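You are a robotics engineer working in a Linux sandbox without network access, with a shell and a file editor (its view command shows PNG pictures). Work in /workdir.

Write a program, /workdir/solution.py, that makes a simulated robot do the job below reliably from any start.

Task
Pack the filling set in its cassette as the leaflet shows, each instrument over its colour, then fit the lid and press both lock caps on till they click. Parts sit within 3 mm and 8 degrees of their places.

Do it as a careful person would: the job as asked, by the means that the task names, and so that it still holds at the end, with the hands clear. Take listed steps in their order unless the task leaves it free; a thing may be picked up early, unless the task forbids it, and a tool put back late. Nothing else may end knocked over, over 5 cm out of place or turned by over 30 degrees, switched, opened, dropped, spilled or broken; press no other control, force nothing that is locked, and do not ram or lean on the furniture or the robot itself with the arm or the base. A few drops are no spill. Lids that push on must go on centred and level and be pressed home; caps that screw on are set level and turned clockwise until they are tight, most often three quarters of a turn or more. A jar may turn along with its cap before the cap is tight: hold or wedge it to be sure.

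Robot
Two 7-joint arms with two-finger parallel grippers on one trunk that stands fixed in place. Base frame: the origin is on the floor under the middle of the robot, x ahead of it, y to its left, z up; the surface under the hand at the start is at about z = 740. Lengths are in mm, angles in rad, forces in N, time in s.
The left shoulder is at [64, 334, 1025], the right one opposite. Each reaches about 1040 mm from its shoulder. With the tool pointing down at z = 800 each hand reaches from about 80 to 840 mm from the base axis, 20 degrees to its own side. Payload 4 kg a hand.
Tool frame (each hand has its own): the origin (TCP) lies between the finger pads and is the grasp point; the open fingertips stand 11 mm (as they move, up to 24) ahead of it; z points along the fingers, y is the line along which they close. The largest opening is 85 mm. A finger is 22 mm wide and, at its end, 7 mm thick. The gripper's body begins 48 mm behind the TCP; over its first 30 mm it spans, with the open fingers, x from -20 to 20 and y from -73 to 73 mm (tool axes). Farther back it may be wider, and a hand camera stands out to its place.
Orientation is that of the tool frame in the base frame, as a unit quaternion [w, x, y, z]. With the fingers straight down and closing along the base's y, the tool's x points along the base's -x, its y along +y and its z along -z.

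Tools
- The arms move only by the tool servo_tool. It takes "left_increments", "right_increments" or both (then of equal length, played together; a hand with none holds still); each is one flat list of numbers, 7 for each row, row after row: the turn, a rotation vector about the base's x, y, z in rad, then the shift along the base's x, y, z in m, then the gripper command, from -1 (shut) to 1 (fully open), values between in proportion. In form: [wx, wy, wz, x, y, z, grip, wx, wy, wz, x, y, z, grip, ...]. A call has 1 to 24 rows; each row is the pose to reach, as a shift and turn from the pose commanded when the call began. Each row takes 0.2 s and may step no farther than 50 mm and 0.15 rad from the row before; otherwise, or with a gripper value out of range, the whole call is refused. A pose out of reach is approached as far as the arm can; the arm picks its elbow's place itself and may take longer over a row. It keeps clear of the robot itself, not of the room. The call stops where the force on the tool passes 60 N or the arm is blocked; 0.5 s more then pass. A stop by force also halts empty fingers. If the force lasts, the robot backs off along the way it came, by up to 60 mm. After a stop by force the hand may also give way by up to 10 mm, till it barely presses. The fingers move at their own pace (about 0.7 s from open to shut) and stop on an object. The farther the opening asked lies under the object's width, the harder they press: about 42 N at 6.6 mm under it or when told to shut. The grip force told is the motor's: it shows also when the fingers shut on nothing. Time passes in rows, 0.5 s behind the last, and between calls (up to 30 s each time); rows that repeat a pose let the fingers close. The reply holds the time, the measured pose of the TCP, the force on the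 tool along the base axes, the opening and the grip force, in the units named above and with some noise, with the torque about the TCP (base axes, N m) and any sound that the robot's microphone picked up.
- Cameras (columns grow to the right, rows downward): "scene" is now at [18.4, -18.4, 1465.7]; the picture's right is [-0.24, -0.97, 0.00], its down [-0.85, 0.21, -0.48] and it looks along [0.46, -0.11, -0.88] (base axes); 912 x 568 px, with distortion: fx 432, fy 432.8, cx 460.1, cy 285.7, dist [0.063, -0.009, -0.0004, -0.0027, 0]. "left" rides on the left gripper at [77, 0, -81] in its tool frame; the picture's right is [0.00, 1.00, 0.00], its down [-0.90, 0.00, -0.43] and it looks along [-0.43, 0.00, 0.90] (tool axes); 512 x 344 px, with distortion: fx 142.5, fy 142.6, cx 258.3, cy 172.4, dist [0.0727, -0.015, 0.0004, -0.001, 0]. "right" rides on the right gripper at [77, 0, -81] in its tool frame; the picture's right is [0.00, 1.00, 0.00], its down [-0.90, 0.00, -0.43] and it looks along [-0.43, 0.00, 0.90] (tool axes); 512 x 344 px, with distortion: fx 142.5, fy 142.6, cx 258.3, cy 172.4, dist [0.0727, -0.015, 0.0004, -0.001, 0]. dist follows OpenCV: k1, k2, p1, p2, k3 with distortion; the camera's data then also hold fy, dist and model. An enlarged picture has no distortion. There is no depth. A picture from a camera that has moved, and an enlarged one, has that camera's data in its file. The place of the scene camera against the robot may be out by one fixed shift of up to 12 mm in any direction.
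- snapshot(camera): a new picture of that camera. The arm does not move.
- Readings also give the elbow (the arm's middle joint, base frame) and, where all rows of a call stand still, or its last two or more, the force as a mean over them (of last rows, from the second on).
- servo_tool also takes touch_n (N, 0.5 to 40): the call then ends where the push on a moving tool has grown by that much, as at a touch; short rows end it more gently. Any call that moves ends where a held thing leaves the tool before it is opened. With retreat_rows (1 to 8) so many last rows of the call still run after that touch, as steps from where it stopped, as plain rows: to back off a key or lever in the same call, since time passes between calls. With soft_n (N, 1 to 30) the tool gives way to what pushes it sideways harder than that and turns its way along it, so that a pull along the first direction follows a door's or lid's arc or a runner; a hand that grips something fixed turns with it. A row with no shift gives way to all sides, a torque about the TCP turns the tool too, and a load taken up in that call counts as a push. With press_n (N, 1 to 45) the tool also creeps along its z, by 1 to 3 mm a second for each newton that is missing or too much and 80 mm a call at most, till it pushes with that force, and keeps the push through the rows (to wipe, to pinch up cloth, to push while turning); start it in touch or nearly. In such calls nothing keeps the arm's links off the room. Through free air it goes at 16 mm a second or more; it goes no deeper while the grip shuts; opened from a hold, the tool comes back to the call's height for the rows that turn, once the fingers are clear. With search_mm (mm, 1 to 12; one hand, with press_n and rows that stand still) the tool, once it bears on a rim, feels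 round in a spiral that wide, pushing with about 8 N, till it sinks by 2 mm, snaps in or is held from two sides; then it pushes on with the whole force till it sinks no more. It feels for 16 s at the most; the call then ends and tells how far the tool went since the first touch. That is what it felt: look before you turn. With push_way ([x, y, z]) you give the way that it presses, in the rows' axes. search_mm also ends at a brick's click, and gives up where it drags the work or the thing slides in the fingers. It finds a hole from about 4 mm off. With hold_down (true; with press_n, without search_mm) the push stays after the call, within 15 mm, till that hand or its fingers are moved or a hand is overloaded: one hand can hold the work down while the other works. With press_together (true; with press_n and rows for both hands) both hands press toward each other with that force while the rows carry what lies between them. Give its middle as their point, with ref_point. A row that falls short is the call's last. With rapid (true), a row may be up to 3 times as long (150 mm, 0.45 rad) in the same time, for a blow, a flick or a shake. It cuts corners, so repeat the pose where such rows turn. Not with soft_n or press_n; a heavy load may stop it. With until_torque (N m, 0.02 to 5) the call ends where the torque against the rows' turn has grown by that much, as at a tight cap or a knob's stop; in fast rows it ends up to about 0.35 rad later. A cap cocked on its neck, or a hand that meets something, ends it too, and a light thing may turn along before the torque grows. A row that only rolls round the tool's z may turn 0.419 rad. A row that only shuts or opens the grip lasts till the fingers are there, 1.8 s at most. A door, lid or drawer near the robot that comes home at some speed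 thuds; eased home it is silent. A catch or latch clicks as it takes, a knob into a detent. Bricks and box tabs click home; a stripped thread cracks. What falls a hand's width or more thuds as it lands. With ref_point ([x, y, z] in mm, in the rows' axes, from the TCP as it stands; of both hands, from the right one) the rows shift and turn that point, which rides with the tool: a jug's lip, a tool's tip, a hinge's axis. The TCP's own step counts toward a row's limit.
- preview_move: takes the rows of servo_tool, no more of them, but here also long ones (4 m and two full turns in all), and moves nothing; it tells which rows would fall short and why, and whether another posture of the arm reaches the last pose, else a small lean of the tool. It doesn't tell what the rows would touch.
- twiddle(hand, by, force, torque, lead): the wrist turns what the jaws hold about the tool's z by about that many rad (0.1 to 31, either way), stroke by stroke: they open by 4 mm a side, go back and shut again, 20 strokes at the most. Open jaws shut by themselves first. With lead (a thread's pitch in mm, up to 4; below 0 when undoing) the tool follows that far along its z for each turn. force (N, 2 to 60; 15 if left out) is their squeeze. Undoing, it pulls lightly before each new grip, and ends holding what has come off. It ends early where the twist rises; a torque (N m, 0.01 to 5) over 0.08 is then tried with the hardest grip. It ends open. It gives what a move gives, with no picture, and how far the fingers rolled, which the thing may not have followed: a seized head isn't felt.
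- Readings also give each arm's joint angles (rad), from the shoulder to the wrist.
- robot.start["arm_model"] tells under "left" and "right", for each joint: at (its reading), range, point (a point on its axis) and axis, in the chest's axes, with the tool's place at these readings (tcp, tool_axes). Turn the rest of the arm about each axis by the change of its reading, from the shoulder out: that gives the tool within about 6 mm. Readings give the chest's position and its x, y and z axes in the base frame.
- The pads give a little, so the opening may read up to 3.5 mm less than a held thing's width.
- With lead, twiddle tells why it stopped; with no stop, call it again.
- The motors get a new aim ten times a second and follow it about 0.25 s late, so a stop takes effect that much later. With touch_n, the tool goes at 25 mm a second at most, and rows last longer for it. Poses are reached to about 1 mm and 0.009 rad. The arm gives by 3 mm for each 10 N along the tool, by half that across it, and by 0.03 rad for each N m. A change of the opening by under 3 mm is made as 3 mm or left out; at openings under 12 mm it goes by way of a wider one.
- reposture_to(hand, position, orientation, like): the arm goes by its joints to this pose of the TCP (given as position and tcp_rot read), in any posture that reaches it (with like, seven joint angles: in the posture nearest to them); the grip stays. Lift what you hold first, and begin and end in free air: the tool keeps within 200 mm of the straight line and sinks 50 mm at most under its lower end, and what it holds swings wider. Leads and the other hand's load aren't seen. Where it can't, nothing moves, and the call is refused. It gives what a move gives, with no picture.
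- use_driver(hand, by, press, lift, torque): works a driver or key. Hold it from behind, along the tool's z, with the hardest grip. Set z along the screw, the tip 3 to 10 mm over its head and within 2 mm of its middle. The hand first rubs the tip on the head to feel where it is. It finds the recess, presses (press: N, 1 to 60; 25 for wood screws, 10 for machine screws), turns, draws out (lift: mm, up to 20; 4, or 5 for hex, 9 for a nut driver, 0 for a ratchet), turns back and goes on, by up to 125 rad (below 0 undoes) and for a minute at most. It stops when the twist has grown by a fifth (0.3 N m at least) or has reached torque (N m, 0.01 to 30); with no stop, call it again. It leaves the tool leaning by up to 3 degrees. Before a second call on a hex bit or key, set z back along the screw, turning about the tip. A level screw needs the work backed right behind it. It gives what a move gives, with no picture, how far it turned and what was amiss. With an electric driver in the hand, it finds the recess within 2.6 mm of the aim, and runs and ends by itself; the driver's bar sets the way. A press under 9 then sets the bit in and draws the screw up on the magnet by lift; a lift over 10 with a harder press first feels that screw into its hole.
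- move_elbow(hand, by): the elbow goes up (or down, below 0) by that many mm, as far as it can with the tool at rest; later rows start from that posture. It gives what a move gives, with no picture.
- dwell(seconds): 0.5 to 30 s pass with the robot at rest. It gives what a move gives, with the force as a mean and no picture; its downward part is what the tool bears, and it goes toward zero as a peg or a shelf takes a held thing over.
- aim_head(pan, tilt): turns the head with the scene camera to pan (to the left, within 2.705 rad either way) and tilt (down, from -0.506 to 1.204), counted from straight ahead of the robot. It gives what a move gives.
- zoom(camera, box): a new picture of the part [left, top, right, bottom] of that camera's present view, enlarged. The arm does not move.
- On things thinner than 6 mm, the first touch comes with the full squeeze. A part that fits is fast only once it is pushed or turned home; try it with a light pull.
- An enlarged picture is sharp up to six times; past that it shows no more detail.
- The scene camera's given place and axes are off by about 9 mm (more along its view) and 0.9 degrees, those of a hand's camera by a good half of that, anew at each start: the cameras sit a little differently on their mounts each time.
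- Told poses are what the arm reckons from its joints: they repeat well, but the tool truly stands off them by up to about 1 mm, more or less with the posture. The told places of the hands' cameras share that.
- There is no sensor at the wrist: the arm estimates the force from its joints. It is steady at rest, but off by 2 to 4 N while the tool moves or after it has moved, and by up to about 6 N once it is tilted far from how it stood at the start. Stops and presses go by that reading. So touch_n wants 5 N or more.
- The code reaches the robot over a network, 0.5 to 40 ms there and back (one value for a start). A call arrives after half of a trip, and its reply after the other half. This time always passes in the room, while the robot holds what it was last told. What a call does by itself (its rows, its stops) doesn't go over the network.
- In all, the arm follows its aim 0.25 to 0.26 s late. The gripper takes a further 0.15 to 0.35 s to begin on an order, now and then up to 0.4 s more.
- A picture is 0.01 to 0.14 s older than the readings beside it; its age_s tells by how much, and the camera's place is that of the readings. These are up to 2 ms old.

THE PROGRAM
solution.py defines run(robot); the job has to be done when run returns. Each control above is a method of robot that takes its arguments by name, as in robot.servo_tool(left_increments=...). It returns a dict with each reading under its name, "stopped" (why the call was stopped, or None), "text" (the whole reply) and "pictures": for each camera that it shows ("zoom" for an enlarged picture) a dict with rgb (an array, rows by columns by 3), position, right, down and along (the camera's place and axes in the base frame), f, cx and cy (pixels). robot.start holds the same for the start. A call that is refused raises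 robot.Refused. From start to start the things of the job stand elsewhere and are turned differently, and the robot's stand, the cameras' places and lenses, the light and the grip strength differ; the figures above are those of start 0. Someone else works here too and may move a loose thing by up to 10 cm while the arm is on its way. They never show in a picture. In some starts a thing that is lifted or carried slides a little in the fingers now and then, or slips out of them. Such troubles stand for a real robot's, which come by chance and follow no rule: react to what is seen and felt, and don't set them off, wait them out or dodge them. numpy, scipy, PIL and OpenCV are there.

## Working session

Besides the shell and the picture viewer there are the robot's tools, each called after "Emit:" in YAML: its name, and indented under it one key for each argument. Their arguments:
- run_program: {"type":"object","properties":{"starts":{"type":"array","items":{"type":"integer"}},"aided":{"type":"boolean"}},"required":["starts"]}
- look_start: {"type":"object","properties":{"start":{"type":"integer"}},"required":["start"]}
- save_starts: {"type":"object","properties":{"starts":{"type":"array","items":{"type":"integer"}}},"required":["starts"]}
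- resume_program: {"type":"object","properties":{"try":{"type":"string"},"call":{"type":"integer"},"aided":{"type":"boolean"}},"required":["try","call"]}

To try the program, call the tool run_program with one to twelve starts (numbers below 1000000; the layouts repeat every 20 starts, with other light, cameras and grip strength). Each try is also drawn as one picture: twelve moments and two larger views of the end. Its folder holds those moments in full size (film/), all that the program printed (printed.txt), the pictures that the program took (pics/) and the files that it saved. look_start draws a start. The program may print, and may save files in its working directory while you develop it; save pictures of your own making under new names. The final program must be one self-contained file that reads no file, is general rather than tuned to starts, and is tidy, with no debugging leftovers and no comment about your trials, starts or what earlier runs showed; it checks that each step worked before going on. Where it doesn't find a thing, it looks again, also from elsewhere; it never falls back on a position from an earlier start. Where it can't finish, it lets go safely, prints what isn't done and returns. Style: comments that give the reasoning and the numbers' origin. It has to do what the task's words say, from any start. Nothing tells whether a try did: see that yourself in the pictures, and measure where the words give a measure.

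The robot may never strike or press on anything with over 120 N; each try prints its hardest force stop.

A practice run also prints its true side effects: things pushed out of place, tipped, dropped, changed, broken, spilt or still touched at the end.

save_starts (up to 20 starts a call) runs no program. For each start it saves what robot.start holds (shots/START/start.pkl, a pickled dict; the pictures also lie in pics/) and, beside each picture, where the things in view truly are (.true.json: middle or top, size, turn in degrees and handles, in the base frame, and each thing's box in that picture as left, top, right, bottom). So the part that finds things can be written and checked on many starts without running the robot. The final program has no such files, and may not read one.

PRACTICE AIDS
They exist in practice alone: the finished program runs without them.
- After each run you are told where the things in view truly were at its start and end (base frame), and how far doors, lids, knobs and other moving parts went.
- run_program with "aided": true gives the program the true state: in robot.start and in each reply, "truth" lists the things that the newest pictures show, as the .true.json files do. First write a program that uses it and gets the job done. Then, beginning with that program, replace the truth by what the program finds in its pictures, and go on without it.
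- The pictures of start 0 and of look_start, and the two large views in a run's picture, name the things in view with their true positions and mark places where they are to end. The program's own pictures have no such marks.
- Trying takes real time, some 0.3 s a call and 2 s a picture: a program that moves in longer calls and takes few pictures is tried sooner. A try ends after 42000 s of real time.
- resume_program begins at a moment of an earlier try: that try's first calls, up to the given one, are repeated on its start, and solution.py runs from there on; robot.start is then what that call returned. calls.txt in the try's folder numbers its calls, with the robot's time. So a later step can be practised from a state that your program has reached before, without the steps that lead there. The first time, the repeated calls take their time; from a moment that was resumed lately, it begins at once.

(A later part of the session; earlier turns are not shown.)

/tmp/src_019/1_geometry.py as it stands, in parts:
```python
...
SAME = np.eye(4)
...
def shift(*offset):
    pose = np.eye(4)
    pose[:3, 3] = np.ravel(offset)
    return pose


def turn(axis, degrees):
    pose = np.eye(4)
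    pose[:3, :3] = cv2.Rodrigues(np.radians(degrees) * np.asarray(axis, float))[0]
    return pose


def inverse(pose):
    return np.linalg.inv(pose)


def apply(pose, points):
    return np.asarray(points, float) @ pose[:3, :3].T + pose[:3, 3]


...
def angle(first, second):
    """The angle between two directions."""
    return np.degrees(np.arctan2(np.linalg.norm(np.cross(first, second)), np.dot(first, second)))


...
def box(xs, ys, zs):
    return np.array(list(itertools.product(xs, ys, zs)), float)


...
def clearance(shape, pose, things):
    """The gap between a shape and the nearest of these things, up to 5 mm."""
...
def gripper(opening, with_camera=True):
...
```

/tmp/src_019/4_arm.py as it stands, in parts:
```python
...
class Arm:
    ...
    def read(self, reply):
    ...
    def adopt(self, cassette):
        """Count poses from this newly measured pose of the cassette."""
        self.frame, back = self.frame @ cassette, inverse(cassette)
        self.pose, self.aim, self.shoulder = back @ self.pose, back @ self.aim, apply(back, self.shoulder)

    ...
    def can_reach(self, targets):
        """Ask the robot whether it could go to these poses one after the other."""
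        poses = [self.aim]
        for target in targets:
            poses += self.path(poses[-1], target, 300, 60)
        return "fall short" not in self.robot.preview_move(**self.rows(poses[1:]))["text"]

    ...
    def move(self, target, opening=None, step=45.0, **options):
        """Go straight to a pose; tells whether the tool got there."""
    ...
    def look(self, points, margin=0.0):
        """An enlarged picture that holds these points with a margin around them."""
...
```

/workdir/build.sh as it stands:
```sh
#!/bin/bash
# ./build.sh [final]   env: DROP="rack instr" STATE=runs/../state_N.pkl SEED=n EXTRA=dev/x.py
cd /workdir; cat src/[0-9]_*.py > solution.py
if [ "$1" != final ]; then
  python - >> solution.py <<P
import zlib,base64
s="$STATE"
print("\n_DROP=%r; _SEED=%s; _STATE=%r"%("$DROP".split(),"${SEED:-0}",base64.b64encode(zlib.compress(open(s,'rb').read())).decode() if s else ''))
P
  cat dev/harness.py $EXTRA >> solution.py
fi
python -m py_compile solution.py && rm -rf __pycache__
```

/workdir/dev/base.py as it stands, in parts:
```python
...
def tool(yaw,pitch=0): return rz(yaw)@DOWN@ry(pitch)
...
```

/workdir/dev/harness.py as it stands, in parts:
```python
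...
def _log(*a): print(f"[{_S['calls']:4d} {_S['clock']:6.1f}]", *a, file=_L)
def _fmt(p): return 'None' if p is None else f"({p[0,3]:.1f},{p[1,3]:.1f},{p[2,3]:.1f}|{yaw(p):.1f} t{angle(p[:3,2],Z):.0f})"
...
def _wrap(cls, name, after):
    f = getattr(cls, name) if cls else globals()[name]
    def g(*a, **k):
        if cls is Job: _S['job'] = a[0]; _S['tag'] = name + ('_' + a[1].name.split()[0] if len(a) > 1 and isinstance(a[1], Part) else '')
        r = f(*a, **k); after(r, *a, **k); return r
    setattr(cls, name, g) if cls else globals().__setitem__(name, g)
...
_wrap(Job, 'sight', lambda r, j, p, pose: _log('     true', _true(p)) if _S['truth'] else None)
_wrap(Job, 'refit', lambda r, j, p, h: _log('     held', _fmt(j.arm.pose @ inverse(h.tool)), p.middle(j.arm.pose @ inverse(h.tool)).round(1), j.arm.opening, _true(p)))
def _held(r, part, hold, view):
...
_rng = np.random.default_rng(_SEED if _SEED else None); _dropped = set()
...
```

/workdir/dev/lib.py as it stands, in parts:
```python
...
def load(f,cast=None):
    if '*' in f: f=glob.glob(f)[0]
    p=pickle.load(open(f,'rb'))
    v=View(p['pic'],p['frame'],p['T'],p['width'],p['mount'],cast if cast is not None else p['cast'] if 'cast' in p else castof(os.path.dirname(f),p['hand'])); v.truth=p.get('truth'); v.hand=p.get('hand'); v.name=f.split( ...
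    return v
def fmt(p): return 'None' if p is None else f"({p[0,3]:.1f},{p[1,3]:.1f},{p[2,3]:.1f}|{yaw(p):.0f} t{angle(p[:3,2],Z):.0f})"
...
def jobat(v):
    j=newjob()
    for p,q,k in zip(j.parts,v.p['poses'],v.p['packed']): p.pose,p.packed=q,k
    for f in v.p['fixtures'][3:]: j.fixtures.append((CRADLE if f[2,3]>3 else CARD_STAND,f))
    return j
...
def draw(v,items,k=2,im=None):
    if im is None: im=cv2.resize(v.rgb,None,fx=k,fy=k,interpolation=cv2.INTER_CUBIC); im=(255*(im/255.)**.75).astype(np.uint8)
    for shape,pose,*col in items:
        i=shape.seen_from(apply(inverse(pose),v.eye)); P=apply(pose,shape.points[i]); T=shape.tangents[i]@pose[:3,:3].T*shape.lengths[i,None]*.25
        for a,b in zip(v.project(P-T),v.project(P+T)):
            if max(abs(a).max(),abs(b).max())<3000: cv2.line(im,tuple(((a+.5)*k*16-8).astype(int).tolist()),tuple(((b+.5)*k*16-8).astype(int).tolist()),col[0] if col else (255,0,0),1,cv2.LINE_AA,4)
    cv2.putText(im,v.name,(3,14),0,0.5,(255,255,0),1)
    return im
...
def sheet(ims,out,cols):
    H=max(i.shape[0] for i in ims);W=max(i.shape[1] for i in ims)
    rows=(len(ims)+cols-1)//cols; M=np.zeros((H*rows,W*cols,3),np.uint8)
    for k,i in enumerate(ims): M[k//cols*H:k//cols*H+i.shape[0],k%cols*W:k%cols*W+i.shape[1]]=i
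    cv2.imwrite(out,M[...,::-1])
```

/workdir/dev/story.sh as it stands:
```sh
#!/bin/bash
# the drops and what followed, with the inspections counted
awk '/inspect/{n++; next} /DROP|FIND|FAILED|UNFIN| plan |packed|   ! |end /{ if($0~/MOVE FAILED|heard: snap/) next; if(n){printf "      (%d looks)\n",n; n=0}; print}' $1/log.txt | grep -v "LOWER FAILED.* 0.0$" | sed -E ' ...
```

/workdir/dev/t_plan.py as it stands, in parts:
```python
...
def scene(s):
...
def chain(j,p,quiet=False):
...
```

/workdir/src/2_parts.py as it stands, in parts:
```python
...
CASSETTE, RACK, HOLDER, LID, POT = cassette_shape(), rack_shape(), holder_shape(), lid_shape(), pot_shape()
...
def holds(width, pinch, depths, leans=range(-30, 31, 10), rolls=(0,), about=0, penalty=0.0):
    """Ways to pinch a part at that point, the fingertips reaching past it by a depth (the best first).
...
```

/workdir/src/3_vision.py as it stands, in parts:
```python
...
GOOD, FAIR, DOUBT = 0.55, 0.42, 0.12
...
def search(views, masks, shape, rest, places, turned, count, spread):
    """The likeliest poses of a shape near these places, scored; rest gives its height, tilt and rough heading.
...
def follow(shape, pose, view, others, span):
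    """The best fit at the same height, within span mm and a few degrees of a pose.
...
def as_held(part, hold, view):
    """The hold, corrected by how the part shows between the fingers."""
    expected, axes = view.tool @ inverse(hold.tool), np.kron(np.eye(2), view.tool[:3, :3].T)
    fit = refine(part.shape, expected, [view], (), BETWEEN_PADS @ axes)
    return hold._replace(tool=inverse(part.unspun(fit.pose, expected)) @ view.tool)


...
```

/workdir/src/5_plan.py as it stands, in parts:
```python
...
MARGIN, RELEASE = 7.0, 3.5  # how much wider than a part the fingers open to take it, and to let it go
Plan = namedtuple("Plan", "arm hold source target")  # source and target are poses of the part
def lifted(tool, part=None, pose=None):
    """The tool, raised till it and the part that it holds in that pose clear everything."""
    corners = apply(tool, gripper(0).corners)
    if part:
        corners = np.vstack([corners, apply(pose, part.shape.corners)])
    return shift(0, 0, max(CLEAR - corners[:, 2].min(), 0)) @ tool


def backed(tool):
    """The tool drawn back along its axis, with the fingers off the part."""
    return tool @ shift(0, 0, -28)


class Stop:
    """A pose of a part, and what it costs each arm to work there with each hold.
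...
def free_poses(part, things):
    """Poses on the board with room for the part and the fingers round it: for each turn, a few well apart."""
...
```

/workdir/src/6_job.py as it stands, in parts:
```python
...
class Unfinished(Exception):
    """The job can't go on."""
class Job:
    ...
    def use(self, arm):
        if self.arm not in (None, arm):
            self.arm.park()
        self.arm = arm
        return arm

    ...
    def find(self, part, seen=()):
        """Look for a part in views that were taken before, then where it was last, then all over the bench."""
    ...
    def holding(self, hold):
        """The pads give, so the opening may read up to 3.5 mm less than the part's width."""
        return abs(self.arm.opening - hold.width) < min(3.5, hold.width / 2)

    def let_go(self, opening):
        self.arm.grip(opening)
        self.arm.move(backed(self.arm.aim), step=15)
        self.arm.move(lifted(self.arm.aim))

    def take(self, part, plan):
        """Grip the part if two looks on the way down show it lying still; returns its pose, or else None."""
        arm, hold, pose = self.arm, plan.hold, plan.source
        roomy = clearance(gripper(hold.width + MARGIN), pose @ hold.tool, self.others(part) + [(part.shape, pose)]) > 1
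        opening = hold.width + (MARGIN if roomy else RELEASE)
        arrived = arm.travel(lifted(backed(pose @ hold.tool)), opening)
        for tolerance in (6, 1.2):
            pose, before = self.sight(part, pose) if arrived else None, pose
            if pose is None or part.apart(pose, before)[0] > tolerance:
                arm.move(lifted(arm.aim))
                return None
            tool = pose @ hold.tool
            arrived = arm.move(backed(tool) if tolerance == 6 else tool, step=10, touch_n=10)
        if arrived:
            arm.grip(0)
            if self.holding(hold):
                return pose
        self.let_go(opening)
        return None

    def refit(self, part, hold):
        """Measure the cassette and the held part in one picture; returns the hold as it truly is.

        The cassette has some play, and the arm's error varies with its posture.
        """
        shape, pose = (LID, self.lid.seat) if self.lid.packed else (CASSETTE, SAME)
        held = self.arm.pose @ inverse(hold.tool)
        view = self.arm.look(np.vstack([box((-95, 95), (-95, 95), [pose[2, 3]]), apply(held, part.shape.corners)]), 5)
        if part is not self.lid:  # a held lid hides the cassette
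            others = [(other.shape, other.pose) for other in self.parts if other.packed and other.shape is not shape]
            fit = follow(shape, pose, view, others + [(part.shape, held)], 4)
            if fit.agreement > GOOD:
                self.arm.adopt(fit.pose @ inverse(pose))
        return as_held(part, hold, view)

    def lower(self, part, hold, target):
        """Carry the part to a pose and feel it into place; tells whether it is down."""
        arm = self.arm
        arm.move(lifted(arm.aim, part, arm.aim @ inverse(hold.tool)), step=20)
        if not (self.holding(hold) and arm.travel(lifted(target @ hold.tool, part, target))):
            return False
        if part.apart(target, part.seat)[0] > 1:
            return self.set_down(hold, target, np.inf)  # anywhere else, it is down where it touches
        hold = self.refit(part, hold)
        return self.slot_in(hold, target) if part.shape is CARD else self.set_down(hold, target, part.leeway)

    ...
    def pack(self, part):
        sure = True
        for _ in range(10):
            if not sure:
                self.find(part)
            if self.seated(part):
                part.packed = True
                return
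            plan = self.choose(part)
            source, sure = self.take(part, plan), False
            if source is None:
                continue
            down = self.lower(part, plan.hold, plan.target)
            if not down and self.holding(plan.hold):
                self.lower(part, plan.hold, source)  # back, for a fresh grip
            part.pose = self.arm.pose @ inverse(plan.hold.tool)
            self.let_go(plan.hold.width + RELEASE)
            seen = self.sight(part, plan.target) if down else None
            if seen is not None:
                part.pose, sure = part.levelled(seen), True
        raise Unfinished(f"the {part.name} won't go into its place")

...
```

View /workdir/runs/022_start121/film.png

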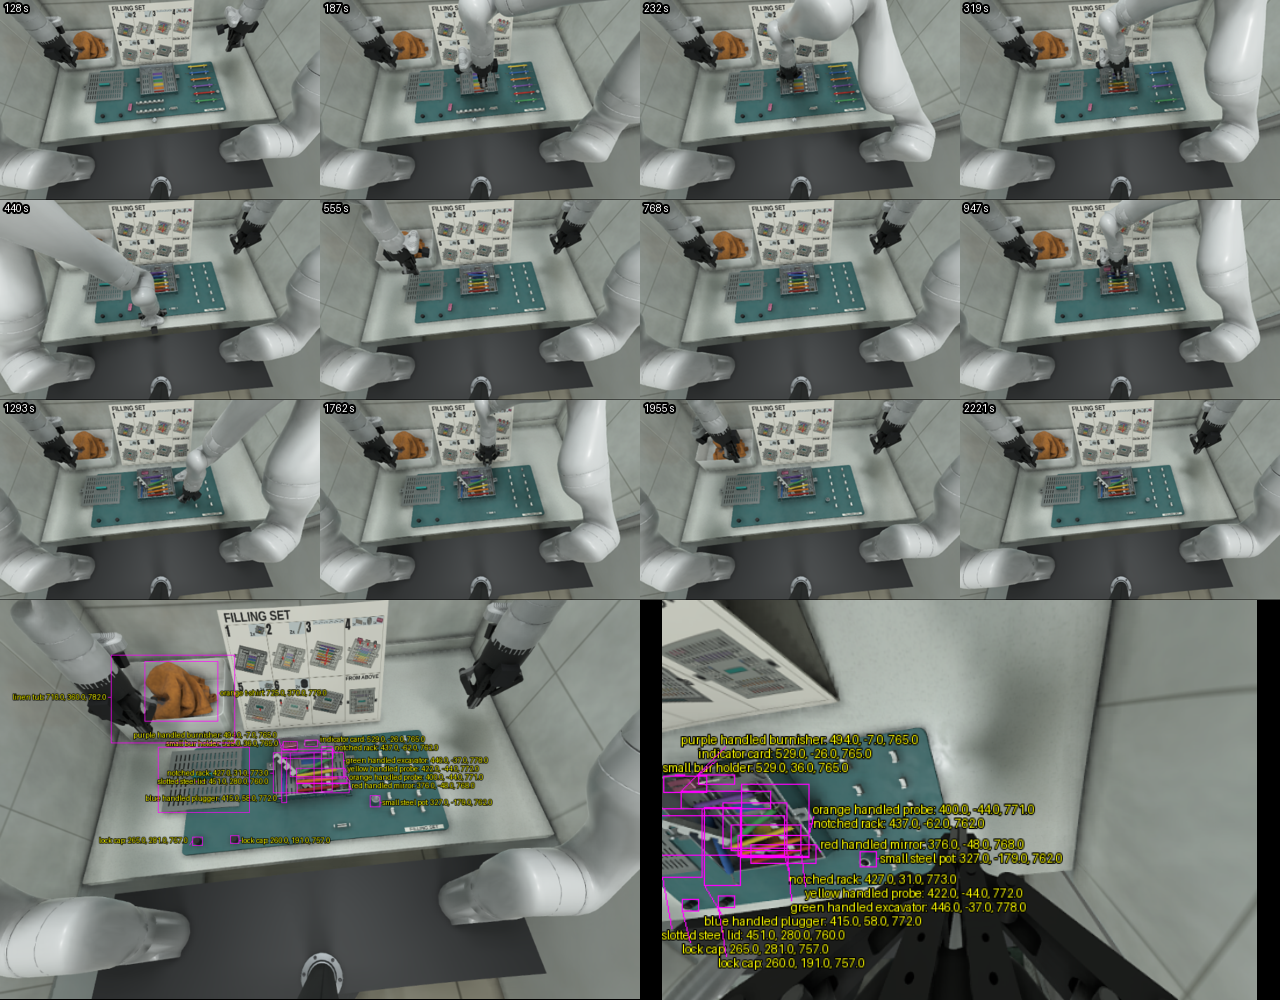

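```bash
cd /workdir && awk '{n=substr($0,2,4)+0} n>=636 && n<=716' runs/022_start121/log.txt | grep -v "preview_move" | cut -c1-190; cat > /tmp/b.py <<'P'
exec(open('/workdir/dev/lib.py').read())
last=None
for f in sorted(glob.glob('runs/022_start121/[0-9]*.pkl')):
    p=pickle.load(open(f,'rb')); c=[tuple(t['centre']) for t in p['truth'] if 'cassette' in t['name']]
    if c and c[0]!=last: print(f[-30:],c[0]); last=c[0]
P
OMP_NUM_THREADS=1 python /tmp/b.py | head -30
```

```text
[ 636  970.8] inspect [ 31.52 -80.74  13.5 ] (np.float64(42.06135435222376),) right
[ 636  970.8]    spot #116 pot ['0.59(32.2,-67.0,13.5|-92.5 t90)', '0.38(8.8,-75.0,13.5|-90.2 t90)']
[ 636  970.8] FIND pot (32.2,-67.0,13.5|-92.5 t90) [([31, -78, 14], -3.0, 90)]
[ 641  998.0] plan pot left (32.2,-67.0,13.5|87.5 t90) (-150.2,132.9,11.0|-150.0 t90) w 22 lean 0 0
[ 644 1001.9]    follow #117 0.70 (32.2,-67.0,13.5|87.5 t90) -> (31.7,-65.8,13.5|87.4 t90)
[ 644 1001.9]      true [([31, -78, 14], -3.0, 90)]
[ 646 1004.0]    follow #118 0.72 (31.7,-65.8,13.5|87.4 t90) -> (31.6,-66.3,13.5|87.4 t90)
[ 646 1004.0]      true [([31, -78, 14], -3.0, 90)]
[ 648 1011.8]    grip 0 25.2 41.7
[ 662 1027.6]    feel -2.62 off [-0.3   0.15] lag 1.38 F [-0.1, 2.1, 3.9] w 21.6
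[ 664 1029.8]    grip 25.5 25.2 0.2
[ 667 1032.3]    follow #119 0.77 (-150.2,132.9,11.0|-150.0 t90) -> (-150.6,131.8,11.0|-150.2 t90)
[ 667 1032.3]      true [([-141, 139, 11], 120.0, 90)]
[ 668 1032.3] plan pot left (-150.6,131.8,11.0|-150.2 t90) (-148.0,-140.0,0.0|30.0 t0) w 22 lean 45 45
[ 670 1048.8]    follow #120 0.76 (-150.6,131.8,11.0|-150.2 t90) -> (-150.2,132.6,11.0|-150.3 t90)
[ 670 1048.8]      true [([-141, 139, 11], 120.0, 90)]
[ 672 1051.5]    follow #121 0.76 (-150.2,132.6,11.0|-150.3 t90) -> (-150.6,132.3,11.0|-150.1 t90)
[ 672 1051.5]      true [([-141, 139, 11], 120.0, 90)]
[ 674 1055.0]    grip 0 21.2 41.8
[ 691 1077.3]    feel 0.22 off [-0.17  0.2 ] lag 2.22 F [-2.1, 1.1, 4.6] w 21.2
[ 693 1079.5]    grip 25.5 25.2 0.1
[ 696 1081.9]    follow #122 0.66 (-148.0,-140.0,0.0|30.0 t0) -> (-147.6,-139.9,0.0|41.1 t0)
[ 696 1081.9]      true [([-148, -140, 12], -119.0, 0)]
[ 697 1081.9] plan pot left (-147.6,-139.9,0.0|-60.0 t0) (77.0,-64.0,2.5|-0.0 t0) w 22 lean 0 0
[ 701 1089.6]    follow #123 0.79 (-147.6,-139.9,0.0|-60.0 t0) -> (-147.5,-141.0,0.0|-90.2 t0)
[ 701 1089.6]      true [([-148, -140, 12], -119.0, 0)]
[ 703 1091.6]    follow #124 0.82 (-147.5,-141.0,0.0|-60.0 t0) -> (-147.6,-140.9,0.0|-46.4 t0)
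[ 703 1091.6]      true [([-148, -140, 12], -119.0, 0)]
[ 705 1095.0]    grip 0 22.0 42.2
[ 708 1099.2]    follow #125 0.31 (0.0,0.0,0.0|-0.0 t0) -> (0.5,0.0,0.0|-0.0 t0)
[ 708 1099.2]      inhand 0.75 [-0.3, 0.6, -0.2, -0.1, 0.1, 0.0] slid 0.68 [-0.0, 0.5, 0.3, 0.9, 3.9, -0.0]
[ 708 1099.2]      held (77.2,-63.9,60.0|-0.4 t0) [ 77.1 -63.9  74.1] 22.0 [([76, -64, 72], -60.0, 0)]
[ 709 1101.8]    ! servo_tool stopped in row 5 (left hand): the force on the tool changed by as much as was asked; the commanded pose now lies on the row's line, as far along as the tool got
[ 709 1101.8]    MOVE FAILED [ 0.54 -0.79 13.7 ] [-0.23 -0.   -0.02] [0.997, 1.112, 0.778, 0.941, -0.71, 1.314, -0.368]
[ 710 1102.5]    feel 27.70 off [ 0.24 -0.59] lag 1.7 F [-1.9, -1.4, 3.2] w 22.0
[ 712 1104.8]    ! servo_tool stopped in row 2 (left hand): the force on the tool changed by as much as was asked; the commanded pose now lies on the row's line, as far along as the tool got
[ 712 1104.8]    MOVE FAILED [-0.26 -1.59 13.3 ] [-0.23 -0.   -0.02] [0.997, 1.11, 0.773, 0.946, -0.705, 1.309, -0.37]
[ 713 1105.5]    feel 27.30 off [-0.16 -1.09] lag 1.3 F [0.1, -0.7, 2.9] w 22.0
[ 715 1107.9]    ! servo_tool stopped in row 2 (left hand): the force on the tool changed by as much as was asked; the commanded pose now lies on the row's line, as far along as the tool got
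[ 715 1107.9]    MOVE FAILED [ 0.14  0.81 13.4 ] [-0.23 -0.   -0.02] [0.993, 1.108, 0.766, 0.944, -0.7, 1.307, -0.374]
s/022_start121/001_inspect.pkl (474.0, -35.0, 771.0)
start121/012_sight_notched.pkl (475.0, -35.0, 771.0)
022_start121/016_sight_red.pkl (474.0, -35.0, 771.0)
_start121/024_sight_yellow.pkl (473.0, -35.0, 771.0)
22_start121/040_sight_card.pkl (474.0, -34.0, 771.0)
022_start121/119_sight_pot.pkl (451.0, -19.0, 771.0)
s/022_start121/136_inspect.pkl (452.0, -19.0, 771.0)
s/022_start121/156_inspect.pkl (452.0, -20.0, 771.0)
```

```bash
cd /workdir && python - <<'P'
import glob,re,collections,numpy as np
W=collections.defaultdict(list); A=[]
for f in sorted(glob.glob('runs/0*/log.txt')):
    if int(f[5:8])<14: continue
    w=None
    for l in open(f):
        m=re.search(r' plan (\w+).* w (\S+) lean',l)
        if m: w=(m[1] if m[1] in('card','pot','bur','lid','lock','notched') else 'instr',m[2])
        m=re.search(r'grip 0 (\S+) (\S+)',l)
        if m and w: W[w].append(float(m[1]))
        m=re.search(r'follow #\d+ (\S+) \(0.0,0.0,(0.0|30.0)\|\S+ t0\) -> \((\S+),(\S+),',l)
        if m and w and int(f[5:8])!=22: A.append((float(m[1]),w[0],f[5:17],float(m[3]),float(m[4])))
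for k,v in W.items(): print(k,len(v),np.percentile(v,[0,3,50,97,100]).round(1))
A.sort(); print(len(A),A[:8])
P
awk '{n=substr($0,2,4)+0} (n>=128 && n<=187) || (n>=519 && n<=528)' runs/022_start121/log.txt | grep -v "preview_move" | cut -c1-150
```

```text
('notched', '12') 44 [11.5 11.5 11.6 11.8 11.8]
('instr', '9') 119 [ 0.   9.2  9.9 10.1 10.1]
('card', '1.8') 21 [1.5 1.5 1.6 1.7 1.7]
('pot', '22') 34 [20.7 20.8 21.6 22.1 25.2]
('bur', '40') 12 [39.9 39.9 40.  40.2 40.2]
('lid', '12') 15 [11.9 11.9 12.  12.1 12.1]
('lock', '18') 22 [17.5 17.6 17.7 18.  18.1]
('bur', '18') 1 [18. 18. 18. 18. 18.]
('notched', '61.8') 1 [58.8 58.8 58.8 58.8 58.8]
214 [(0.64, 'pot', '015_start94/', -0.1, 0.4), (0.64, 'pot', '015_start94/', 0.2, 0.1), (0.68, 'pot', '018_start110', -0.2, 0.9), (0.69, 'bur', '019_start128', -0.1, -0.4), (0.69, 'pot', '019_start137', -0.1, 0.5), (0.71, 'bur', '018_start115', 0.1, -0.2), (0.71, 'instr', '015_start97/', -0.2, 0.1), (0.71, 'pot', '018_start115', -1.2, 1.3)]
[ 128  177.4] plan notched rack right (-186.4,54.5,0.0|90.0 t0) (-15.0,42.0,2.5|-0.0 t0) w 12 lean 0 0
[ 130  188.5]    follow #9 0.80 (-186.4,54.5,0.0|90.0 t0) -> (-186.3,54.1,0.0|90.0 t0)
[ 130  188.5]      true [([-15, -41, 12], -90.0, 0), ([-186, 55, 9], 0.0, 0)]
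[ 132  190.6]    follow #10 0.75 (-186.3,54.1,0.0|90.0 t0) -> (-186.2,54.0,0.0|90.0 t0)
[ 132  190.6]      true [([-15, -41, 12], -90.0, 0), ([-186, 55, 9], 0.0, 0)]
[ 134  194.0]    grip 0 11.6 41.8
[ 138  199.7]    follow #11 0.82 (0.0,0.0,0.0|-0.0 t0) -> (-0.1,-0.3,0.0|-0.0 t0)
[ 138  199.7]      inhand 0.53 [0.5, 1.0, 0.5, 0.0, -0.1, -0.0] slid 0.62 [1.7, 1.3, -0.3, -0.7, 0.1, -0.0]
[ 138  199.7]      held (-15.2,42.2,59.9|0.1 t0) [-15.1  42.2  63.9] 11.6 [([-15, -41, 12], -90.0, 0), ([-13, 42, 70], -90.0, 0)]
[ 146  207.4]    feel 2.81 off [-0.21  0.57] lag 2.81 F [-3.4, -1.3, 6.8] w 11.6
[ 155  214.5]    feel 2.41 off [-0.31 -0.53] lag 2.41 F [-2.1, -2.5, 5.6] w 11.6
[ 164  221.7]    feel 2.51 off [-0.31  0.47] lag 2.51 F [0.1, -0.4, 3.2] w 11.6
[ 172  228.1]    feel 4.21 off [-0.11  0.47] lag 2.21 F [-2.5, -2.2, 4.5] w 11.6
[ 182  236.0]    feel 0.01 off [ 0.39 -0.13] lag 2.01 F [1.6, -1.6, 4.3] w 11.6
[ 184  238.2]    grip 15.5 15.2 0.0
[ 187  240.6]    follow #12 0.65 (-15.0,42.0,2.5|-0.0 t0) -> (-15.0,41.9,2.5|-0.2 t0)
[ 187  240.6]      true [([-14, -41, 12], -90.0, 0), ([-15, 42, 12], -90.0, 0)]
[ 187  240.6] packed notched rack (-15.0,41.9,2.5|-0.2 t0)
[ 519  772.8] plan TIP bur holder right (-154.1,160.6,0.0|-9.2 t0) (-164.1,153.5,9.0|176.6 t90) 40
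[ 525  809.0]    follow #90 0.62 (-154.1,160.6,0.0|-9.2 t0) -> (-153.5,161.2,0.0|-9.1 t0)
[ 525  809.0]      true [([-154, 160, 12], 171.0, 0)]
[ 527  811.6]    follow #91 0.66 (-153.5,161.2,0.0|-9.1 t0) -> (-153.4,162.9,0.0|-10.9 t0)
[ 527  811.6]      true [([-154, 160, 12], 171.0, 0)]
[ 528  812.9] TAKE FAILED bur holder
```

```bash
cd /workdir && python - <<'P'
f='src/6_job.py'; s=open(f).read()
s=s.replace('''        """The pads give, so the opening may read up to 3.5 mm less than the part's width."""
        return abs(self.arm.opening - hold.width) < min(3.5, hold.width / 2)''','''        """The pads give by up to 3.5 mm. An opening wider than the part means that something else is caught too."""
        return -min(3.5, hold.width / 2) < self.arm.opening - hold.width < 1.5''')
s=s.replace("for tolerance in (6, 1.2):","for tolerance in (6, 2.5):")
old=s[s.index("    def refit(self"):s.index("    def lower(self")]
new='''    def refit(self, part, hold):
        """Measure the cassette and the held part in one picture; returns the hold as it truly is, or else None.

        The cassette has some play, the arm's error varies with its posture, and the board may have been moved.
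        """
        shape, pose = (LID, self.lid.seat) if self.lid.packed else (CASSETTE, SAME)
        held = self.arm.pose @ inverse(hold.tool)
        view = self.arm.look(np.vstack([box((-95, 95), (-95, 95), [pose[2, 3]]), apply(held, part.shape.corners)]), 5)
        hold = as_held(part, hold, view)
        if part is self.lid:  # it hides the cassette
            return hold
        others = [(other.shape, other.pose) for other in self.parts if other.packed and other.shape is not shape]
        for span, arms in ((4, [self.arm]), (100, self.arms)):
            fit = follow(shape, pose, view, others + [(part.shape, held)], span)
            if fit.agreement > GOOD:
                for arm in arms:
                    arm.adopt(fit.pose @ inverse(pose))
                return hold if self.arm.move(lifted(target @ hold.tool, part, target)) else None
        return None

'''
new=new.replace("def refit(self, part, hold):","def refit(self, part, hold, target):")
s=s.replace(old,new)
s=s.replace('''        hold = self.refit(part, hold)
        return self.slot_in''','''        hold = self.refit(part, hold, target)
        if hold is None:
            return False
        return self.slot_in''')
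s=s.replace('''            if source is None:
                continue
''','''            if source is None:
                part.holds = [hold._replace(penalty=hold.penalty + 2 * (hold is plan.hold)) for hold in part.holds]
                continue
''')
open(f,'w').write(s)
f='dev/harness.py'; s=open(f).read()
s=s.replace("_wrap(Job, 'refit', lambda r, j, p, h:","_wrap(Job, 'refit', lambda r, j, p, h, t:")
open(f,'w').write(s)
P
cat > /tmp/b.py <<'P'
exec(open('/workdir/dev/lib.py').read())
v=load('runs/022_start121/125_*.pkl'); j=jobat(v); p=j.parts[9]
others=[(o.shape,o.pose) for o in j.parts if o.packed]+[(p.shape,shift(77.2,-63.9,60))]
t=time.time(); f=follow(CASSETTE,SAME,v,others,100); print(f.agreement,fmt(f.pose),time.time()-t)
sheet([draw(v,[(CASSETTE,f.pose)],2)],'/tmp/a.png',1)
P
OMP_NUM_THREADS=1 python /tmp/b.py
cat > dev/x_tip.py <<'P'

_TIP = ('rack', 'holder', 'cap'); _tipped = set(); _pack2 = Job.pack
def _hop(j, part, ch):
    for c, (a, h), s0, s1 in sorted(ch, key=lambda c: c[0])[:20]:
        pl = Plan(j.arms[a], part.holds[h], s0.poses[a, h], s1.poses[a, h]); s, t = pl.source @ pl.hold.tool, pl.target @ pl.hold.tool
        if np.isfinite(c) and j.use(pl.arm).can_reach([lifted(backed(s)), s, lifted(t, part, pl.target), t, lifted(backed(t))]):
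            _log('plan TIP', part.name, pl.arm.side, _fmt(pl.source), _fmt(pl.target), pl.hold.width)
            if j.take(part, pl) is not None:
                j.lower(part, pl.hold, pl.target); part.pose = j.arm.pose @ inverse(pl.hold.tool); j.let_go(pl.hold.width + RELEASE)
            break
    j.find(part)
def _p2(j, part):
    if any(w in part.name for w in _TIP) and id(part) not in _tipped:
        _tipped.add(id(part))
        for _ in range(3):
            if abs(part.pose[2, 2]) < .3: break
            things = j.others(part); src = Stop(part, part.pose, j.arms, things); free = list(free_poses(part, things))
            side = [Stop(part, q, j.arms, things) for q in free if abs(q[2, 2]) < .1]
            ch = [(src.cost[k] + s.cost[k] + 4 * _rng.random(), k, src, s) for s in side for k in src.poses.keys() & s.poses.keys()]
            if not any(np.isfinite(c[0]) for c in ch):
                up = [Stop(part, q, j.arms, things) for q in free if abs(q[2, 2]) > .9]
                ch = [(src.cost[k] + u.cost[k] + min(np.min(u.cost + s.cost) for s in side), k, src, u) for u in up for k in src.poses.keys() & u.poses.keys()]
            _hop(j, part, ch)
    _pack2(j, part)
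Job.pack = _p2
P
```

```text
0.6147269430278428 (-22.2,15.4,0.0|-0 t0) 0.32654857635498047
```

View /tmp/a.png

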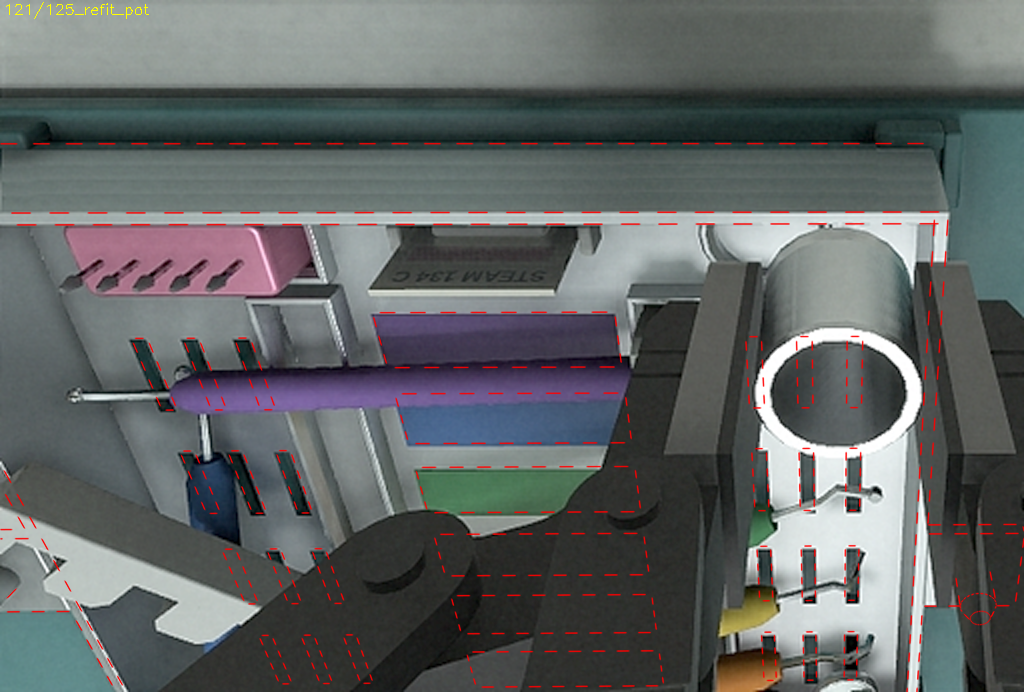

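```bash
cd /workdir && cat > dev/x_stop.py <<'P'

_pack3 = Job.pack
def _p3(j, part):
    if _STOP in part.name: raise Unfinished('stop')
    _pack3(j, part)
Job.pack = _p3
P
echo '_STOP="red"' > /tmp/s.py; STATE=runs/019_start121/state_92.pkl SEED=3 EXTRA="dev/x_tip.py /tmp/s.py dev/x_stop.py" ./build.sh
```

```text
(no output)
```

Emit:
resume_program:
  try: "019_start121"
  call: 92
  aided: true

```text
start 121: the program ran to its end; ended at 554 s after 269 calls; force stops 0; side effects: none; picture: runs/023_start121/film.png
truly, at the start (base frame, mm): small bur holder middle [320.0, 125.0, 762.0], turned 171.0 degrees; small steel pot middle [243.0, 4.0, 756.0], turned 150.0 degrees; indicator card middle [291.0, -100.0, 762.0], turned -90.0 degrees; notched rack middle [338.0, 20.0, 759.0], turned 0.0 degrees; notched rack middle [288.0, 20.0, 759.0], turned 0.0 degrees; red handled mirror middle [361.0, -291.0, 763.0], turned -90.0 degrees; orange handled probe middle [451.0, -290.0, 763.0], turned -90.0 degrees; yellow handled probe middle [540.0, -289.0, 763.0], turned -90.0 degrees; green handled excavator middle [316.0, -277.0, 763.0], turned -90.0 degrees; blue handled plugger middle [496.0, -277.0, 763.0], turned -90.0 degrees; purple handled burnisher middle [406.0, -277.0, 763.0], turned -90.0 degrees; slotted steel lid middle [470.0, 264.0, 760.0], turned -92.0 degrees; lock cap middle [287.0, 264.0, 757.0], turned -105.0 degrees; lock cap middle [281.0, 174.0, 757.0], turned 37.0 degrees; filling set cassette middle [474.0, -35.0, 771.0], turned -90.0 degrees; work board middle [416.0, -35.0, 751.0], turned -90.0 degrees
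truly, at the end (base frame, mm): small bur holder middle [320.0, 125.0, 762.0], turned 171.0 degrees; small steel pot middle [242.0, 4.0, 756.0], turned 150.0 degrees; indicator card middle [291.0, -100.0, 762.0], turned -90.0 degrees; notched rack middle [459.0, -77.0, 762.0], turned 90.0 degrees; notched rack middle [459.0, 7.0, 762.0], turned 90.0 degrees; red handled mirror middle [361.0, -291.0, 763.0], turned -90.0 degrees; orange handled probe middle [451.0, -290.0, 763.0], turned -90.0 degrees; yellow handled probe middle [540.0, -289.0, 763.0], turned -90.0 degrees; green handled excavator middle [316.0, -277.0, 763.0], turned -90.0 degrees; blue handled plugger middle [496.0, -277.0, 763.0], turned -90.0 degrees; purple handled burnisher middle [406.0, -277.0, 763.0], turned -90.0 degrees; slotted steel lid middle [470.0, 264.0, 760.0], turned -92.0 degrees; lock cap middle [287.0, 264.0, 757.0], turned -105.0 degrees; lock cap middle [281.0, 174.0, 757.0], turned 37.0 degrees; orange t-shirt middle [725.0, 370.0, 779.0], its own corners (two of the hem, then the upper outer ends) [[644.0, 375.0, 746.0], [720.0, 393.0, 745.0], [741.0, 272.0, 745.0], [664.0, 443.0, 747.0]], the middle of its top edge [817.0, 318.0, 746.0], 17% lying open; linen tub middle [716.0, 360.0, 782.0], turned -90.0 degrees
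Stopped: stop
Not done: red instrument, orange instrument, yellow instrument, green instrument, blue instrument, purple instrument, card, pot, bur holder, lid, lock cap, lock cap
```

```bash
cd /workdir && W=150 dev/story.sh runs/023_start121 | grep -v preview_move; grep -E "grip 0|feel|follow" runs/023_start121/log.txt | cut -c14-95 | grep -v "(0.0,0.0" | sed -n 5,40p
```

```text
  95  139.0] plan TIP rack left (-136,55,0|90 t0) (-148,240,0|-120 t0) 12
     (1 looks)
 126  177.5] FIND rack (-147,238,0|-119 t0) [([-148, 239, 9], 150, 0), ([-186, 55, 9], 0, 0)]
 127  177.5] plan TIP rack left (-147,238,0|60 t0) (-100,-133,6|-93 t90) 61.8
     (1 looks)
 161  234.2] FIND rack (-99,-134,6|149 t90) [([-95, -126, 6], 163, 90), ([-186, 55, 9], 0, 0)]
 164  260.8] plan rack left (-99,-134,6|149 t90) (-148,240,0|-120 t0) w 61 lean 45 45
 196  301.9] plan rack left (-147,239,0|-119 t0) (-15,-42,2|180 t0) w 12 lean 10 10
 223  333.1] packed rack (-15,-42,2|-179 t0)
 224  333.1] plan TIP rack left (-185,55,0|-90 t0) (-8,150,0|30 t0) 12
     (1 looks)
 254  377.0] FIND rack (-7,148,0|30 t0) [([-15, -42, 12], 90, 0), ([-7, 149, 9], 120, 0)]
 255  377.0] plan TIP rack left (-7,148,0|-149 t0) (-100,-133,6|-93 t90) 61.8
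     (1 looks)
 295  451.8] FIND rack (-99,-133,6|-30 t90) [([-15, -42, 12], 90, 0), ([-94, -126, 6], -14, 90)]
 298  475.9] plan rack left (-99,-133,6|-30 t90) (-8,150,0|-150 t0) w 61 lean 45 45
 333  521.5] plan rack left (-7,150,0|29 t0) (-15,42,2|-0 t0) w 12 lean 0 0
 359  550.2] packed rack (-15,41,2|-0 t0)
 361  553.9] end 441s
    follow #5 0.81 (-147.9,238.8,0.0|60.3 t0) -> (-147.6,238.9,0.0|60.3 t0)
    follow #6 0.79 (-147.6,238.9,0.0|60.3 t0) -> (-147.6,238.5,0.0|60.4 t0)
    grip 0 58.8 39.7
    feel 2.03 off [ 0.27 -0.22] lag 2.03 F [-1.2, 0.8, 5.6] w 58.8
    follow #9 0.88 (-99.6,-134.5,6.0|149.7 t90) -> (-100.0,-134.0,6.0|149.7 t90)
    follow #10 0.86 (-100.0,-134.0,6.0|149.7 t90) -> (-100.2,-134.4,6.0|149.7 t90)
    grip 0 58.8 39.4
    feel 0.43 off [0.15 0.03] lag 2.43 F [-1.8, 0.6, 3.2] w 58.8
    follow #11 0.82 (-148.0,240.0,0.0|-120.0 t0) -> (-147.5,239.7,0.0|-119.9 t0)
    follow #12 0.80 (-147.5,239.7,0.0|-119.9 t0) -> (-147.9,240.5,0.0|-120.0 t0)
    follow #13 0.79 (-147.9,240.5,0.0|-120.0 t0) -> (-148.2,240.4,0.0|-120.0 t0)
    grip 0 11.6 41.9
    feel 0.59 off [-0.01 -0.29] lag 2.59 F [-0.2, 1.9, 3.1] w 11.2
    follow #15 0.69 (-15.0,-42.0,2.5|180.0 t0) -> (-15.7,-42.2,2.5|-179.8 t0)
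    follow #16 0.82 (-185.8,55.1,0.0|-90.0 t0) -> (-186.5,55.0,0.0|-90.1 t0)
    follow #17 0.80 (-186.5,55.0,0.0|-90.1 t0) -> (-186.5,54.6,0.0|-90.1 t0)
    grip 0 11.6 41.9
    feel -0.17 off [ 0.45 -0.17] lag 1.83 F [-2.0, -0.1, 4.9] w 11.6
    follow #20 0.79 (-7.7,148.8,0.0|-149.8 t0) -> (-8.4,149.9,0.0|-149.8 t0)
    follow #21 0.68 (-8.4,149.9,0.0|-149.8 t0) -> (-8.7,149.9,0.0|-149.8 t0)
    grip 0 58.8 40.9
    feel 1.73 off [-0.33  0.26] lag 1.73 F [-3.5, 2.7, 5.1] w 58.8
    follow #24 0.89 (-99.0,-133.8,6.0|-30.0 t90) -> (-99.9,-133.5,6.0|-30.1 t90)
    follow #25 0.83 (-99.9,-133.5,6.0|-30.1 t90) -> (-100.1,-133.7,6.0|-30.0 t90)
    grip 0 58.8 39.5
    feel 0.53 off [-0.02  0.3 ] lag 2.53 F [-3.1, 0.8, 6.4] w 58.8
    follow #26 0.79 (-8.0,150.0,0.0|-150.0 t0) -> (-7.7,150.5,0.0|-150.1 t0)
    follow #27 0.80 (-7.7,150.5,0.0|29.9 t0) -> (-6.4,149.6,0.0|29.8 t0)
    follow #28 0.77 (-6.4,149.6,0.0|29.8 t0) -> (-6.5,149.6,0.0|29.8 t0)
    grip 0 11.6 41.6
    feel 0.18 off [ 0.5  -0.17] lag 2.18 F [-2.4, 1.2, 5.9] w 11.6
    follow #30 0.64 (-15.0,42.0,2.5|-0.0 t0) -> (-15.2,41.9,2.5|-0.0 t0)
```

```bash
cd /workdir && sed -i 's/return -min(3.5, hold.width \/ 2) < self.arm.opening/return -min(4, hold.width \/ 2) < self.arm.opening/' src/6_job.py && STATE=runs/019_start121/state_364.pkl DROP="lid" SEED=4 EXTRA="dev/x_tip.py" ./build.sh
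```

```text
(no output)
```

Emit:
resume_program:
  try: "019_start121"
  call: 364
  aided: true

```text
start 121: the program ran to its end; ended at 1270 s after 351 calls; force stops 0; side effects: none; picture: runs/024_start121/film.png
truly, at the start (base frame, mm): small bur holder middle [320.0, 125.0, 762.0], turned 171.0 degrees; small steel pot middle [243.0, 4.0, 756.0], turned 150.0 degrees; indicator card middle [291.0, -100.0, 762.0], turned -90.0 degrees; notched rack middle [338.0, 20.0, 759.0], turned 0.0 degrees; notched rack middle [288.0, 20.0, 759.0], turned 0.0 degrees; red handled mirror middle [361.0, -291.0, 763.0], turned -90.0 degrees; orange handled probe middle [451.0, -290.0, 763.0], turned -90.0 degrees; yellow handled probe middle [540.0, -289.0, 763.0], turned -90.0 degrees; green handled excavator middle [316.0, -277.0, 763.0], turned -90.0 degrees; blue handled plugger middle [496.0, -277.0, 763.0], turned -90.0 degrees; purple handled burnisher middle [406.0, -277.0, 763.0], turned -90.0 degrees; slotted steel lid middle [470.0, 264.0, 760.0], turned -92.0 degrees; lock cap middle [287.0, 264.0, 757.0], turned -105.0 degrees; lock cap middle [281.0, 174.0, 757.0], turned 37.0 degrees; filling set cassette middle [474.0, -35.0, 771.0], turned -90.0 degrees; work board middle [416.0, -35.0, 751.0], turned -90.0 degrees
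truly, at the end (base frame, mm): small bur holder middle [552.0, 21.0, 765.0], turned 90.0 degrees; small steel pot middle [552.0, -99.0, 765.0], turned -32.0 degrees; indicator card middle [551.0, -40.0, 765.0], turned -90.0 degrees; notched rack middle [460.0, -76.0, 762.0], turned -90.0 degrees; notched rack middle [460.0, 7.0, 762.0], turned -90.0 degrees; red handled mirror middle [400.0, -48.0, 766.0], turned -90.0 degrees; orange handled probe middle [424.0, -48.0, 766.0], turned -90.0 degrees; yellow handled probe middle [447.0, -47.0, 766.0], turned -90.0 degrees; green handled excavator middle [472.0, -34.0, 766.0], turned -90.0 degrees; blue handled plugger middle [496.0, -34.0, 766.0], turned -90.0 degrees; purple handled burnisher middle [519.0, -35.0, 766.0], turned -90.0 degrees; slotted steel lid middle [475.0, -34.0, 790.0], turned -90.0 degrees; lock cap middle [474.0, -145.0, 791.0], turned -74.0 degrees; lock cap middle [475.0, 77.0, 791.0], turned 97.0 degrees; orange t-shirt middle [725.0, 370.0, 779.0], its own corners (two of the hem, then the upper outer ends) [[644.0, 375.0, 746.0], [720.0, 393.0, 745.0], [741.0, 272.0, 745.0], [664.0, 443.0, 747.0]], the middle of its top edge [817.0, 318.0, 746.0], 17% lying open; linen tub middle [716.0, 360.0, 782.0], turned -90.0 degrees
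The set is packed and locked.
```

```bash
cd /workdir && W=150 dev/story.sh runs/024_start121 | grep -v preview_move; grep -c preview_move runs/024_start121/log.txt
```

```text
     (2 looks)
 376  499.3] FIND rack (-14,-41,2|0 t0) [([-15, -41, 12], -90, 0), ([-15, 43, 12], -90, 0)]
     (2 looks)
 384  549.1] FIND rack (-14,-41,2|0 t0) [([-15, -41, 12], -90, 0), ([-15, 43, 12], -90, 0)]
     (2 looks)
 392  598.4] FIND rack (-14,-41,2|0 t0) [([-15, -41, 12], -90, 0), ([-15, 43, 12], -90, 0)]
 392  598.4] packed rack (-14,-41,2|0 t0)
     (2 looks)
 400  646.6] FIND rack (-15,42,3|0 t1) [([-15, -41, 12], -90, 0), ([-15, 43, 12], -90, 0)]
     (1 looks)
 404  679.2] FIND rack (-14,41,2|-0 t3) [([-15, -41, 12], -90, 0), ([-15, 43, 12], -90, 0)]
     (2 looks)
 412  744.7] FIND rack (-14,42,3|0 t2) [([-15, -41, 12], -90, 0), ([-15, 43, 12], -90, 0)]
 412  744.7] packed rack (-14,42,3|0 t2)
 412  744.7] packed red (-75,0,15|-90 t0)
 412  744.7] packed orange (-51,-0,15|-90 t0)
 412  744.7] packed yellow (-27,-0,15|-91 t0)
 412  744.7] packed green (-3,0,15|-90 t0)
 412  744.7] packed blue (21,0,15|-90 t0)
 412  744.7] packed purple (44,-0,15|-90 t0)
 412  744.7] packed card (77,-5,2|-90 t0)
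 412  744.7] packed pot (77,-63,2|0 t0)
 415  778.6] plan TIP bur holder right (-154,160,0|-9 t0) (-164,153,9|176 t90) 40
     (1 looks)
 454  835.8] FIND bur holder (-162,151,9|60 t90) [([-152, 147, 9], 60, 90)]
 457  861.0] plan bur holder right (-162,151,9|60 t90) (-158,150,0|180 t0) w 40 lean 45 45
 489  903.1] plan bur holder right (-157,152,0|179 t0) (77,56,2|90 t0) w 40 lean 0 0
 518  939.0] packed bur holder (77,55,2|90 t0)
     (1 looks)
 526  950.1] plan lid left (-3,299,0|-91 t0) (0,0,30|-90 t0) w 12 lean 0 0
 536  961.2] DROP
     (1 looks)
 543  972.5] FIND lid (-0,18,37|-90 t3) [([-1, 18, 47], -90, 3)]
 544  972.5] plan lid left (-0,18,37|-90 t3) (-8,210,0|-30 t0) w 12 lean 3 0
 553 1015.1]    ! servo_tool stopped in row 4 (left hand): the force on the tool changed by as much as was asked; the commanded pose now lies on the 
     (1 looks)
 563 1024.4] FIND lid (-8,206,23|-30 t14) [([-7, 209, 33], -31, 14)]
 564 1024.4] plan lid left (-8,206,23|-30 t14) (0,0,30|-90 t0) w 12 lean 14 0
 589 1079.8] packed lid (0,-0,30|-89 t0)
     (1 looks)
 596 1095.8] FIND lock cap (-186,298,0|-0 t0) [([-187, 299, 7], -105, 0), ([-193, 209, 7], 37, 0)]
     (1 looks)
 600 1107.3] FIND lock cap (-186,298,0|-0 t0) [([-187, 299, 7], -105, 0), ([-193, 209, 7], 37, 0)]
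     (1 looks)
 604 1118.9] FIND lock cap (-186,298,0|-0 t0) [([-187, 299, 7], -105, 0), ([-193, 209, 7], 37, 0)]
 605 1118.9] plan lock cap left (-186,298,0|-0 t0) (0,-111,35|30 t0) w 18 lean 15 15
 629 1148.0] packed lock cap (0,-111,35|-0 t0)
     (1 looks)
 657 1188.0] FIND lock cap (-193,208,0|-0 t0) [([0, -110, 41], -74, 0), ([-193, 209, 7], 37, 0)]
     (1 looks)
 661 1203.2] FIND lock cap (-193,208,0|-0 t0) [([0, -110, 41], -74, 0), ([-193, 209, 7], 37, 0)]
     (1 looks)
 665 1218.1] FIND lock cap (-193,208,0|0 t0) [([0, -110, 41], -74, 0), ([-193, 209, 7], 37, 0)]
 666 1218.1] plan lock cap left (-193,208,0|-30 t0) (0,111,35|30 t0) w 18 lean 15 15
 691 1246.9] packed lock cap (0,111,35|0 t0)
 715 1270.0] end 2287s
0
```

```bash
cd /workdir && cat > /tmp/b.py <<'P'
__name__='x'
exec(open('/workdir/dev/t_plan.py').read())
j=scene(1); p=j.caps[0]; things=j.others(p)
for name,pose in (('up',shift(-150,150,0)),('side',shift(-150,150,0)@p.rests[1])):
    S=Stop(p,pose,j.arms,things)
    for h,hold in enumerate(p.holds):
        if np.isfinite(S.cost[0,h]) and h%2==0: print(name,h,hold.penalty,round(angle(hold.tool[:3,2],-Z)),S.cost[:,h].round(1),round(clearance(gripper(18),S.poses[0,h]@hold.tool,things),2))
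for d in (5,3,2,1):
    h=holds(18,9*Z,[d],[45])[0]; print(d,apply(h.tool,gripper(18).corners)[:,2].min(),apply(p.rests[1]@holds(18,9*Z,[d],[-45])[0].tool,gripper(18).corners)[:,2].min(),apply(p.rests[2]@holds(18,9*Z,[d],[-45])[0].tool,gripper(18).corners)[:,2].min())
P
OMP_NUM_THREADS=1 python /tmp/b.py
```

```text
5 -0.7227182413150288 -0.7227182413150253 -178.66570856194815
3 0.6914953210580634 0.691495321058067 -180.07992212432123
2 1.3986021022446131 1.3986021022446167 -180.78702890550778
1 2.105708883431163 2.105708883431163 -181.49413568669434
```

```bash
cd /workdir && cat > /tmp/b.py <<'P'
__name__='x'
exec(open('/workdir/dev/t_plan.py').read())
for s in (1,19,8):
  j=scene(s); p=j.caps[0]
  for q in j.contents+[j.lid]: q.pose=q.seat
  things=j.others(p); home=p.pose
  src=Stop(p,p.pose,j.arms,things); print(s,fmt(p.pose),[(h,round(angle(p.holds[h].tool[:3,2],-Z))) for a,h in src.poses if a==0])
  for xy in ((-186,299),(-150,150),(-50,200),(-130,0),(-20,-170)):
    out=[]
    for about in (0,60,120,180,240,300):
        p.pose=shift(*xy,0)@turn(Z,about)@p.rests[1]; c=chain(j,p); out.append(len(c) if 'NONE' not in c[-1] else 'X')
    print(xy,out,c)
P
OMP_NUM_THREADS=1 python /tmp/b.py
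```

```text
Still running in the background as job /tmp/bash_jobs.1000/8fc37f866baf (pid 8170).
```

```bash
cat /tmp/bash_jobs.1000/8fc37f866baf/stdout /tmp/bash_jobs.1000/8fc37f866baf/stderr; ps aux | grep b.py | head -3
```

```text
agent     8327  0.0  0.0   4320  2636 ?        S    20:31   0:00 grep b.py
```

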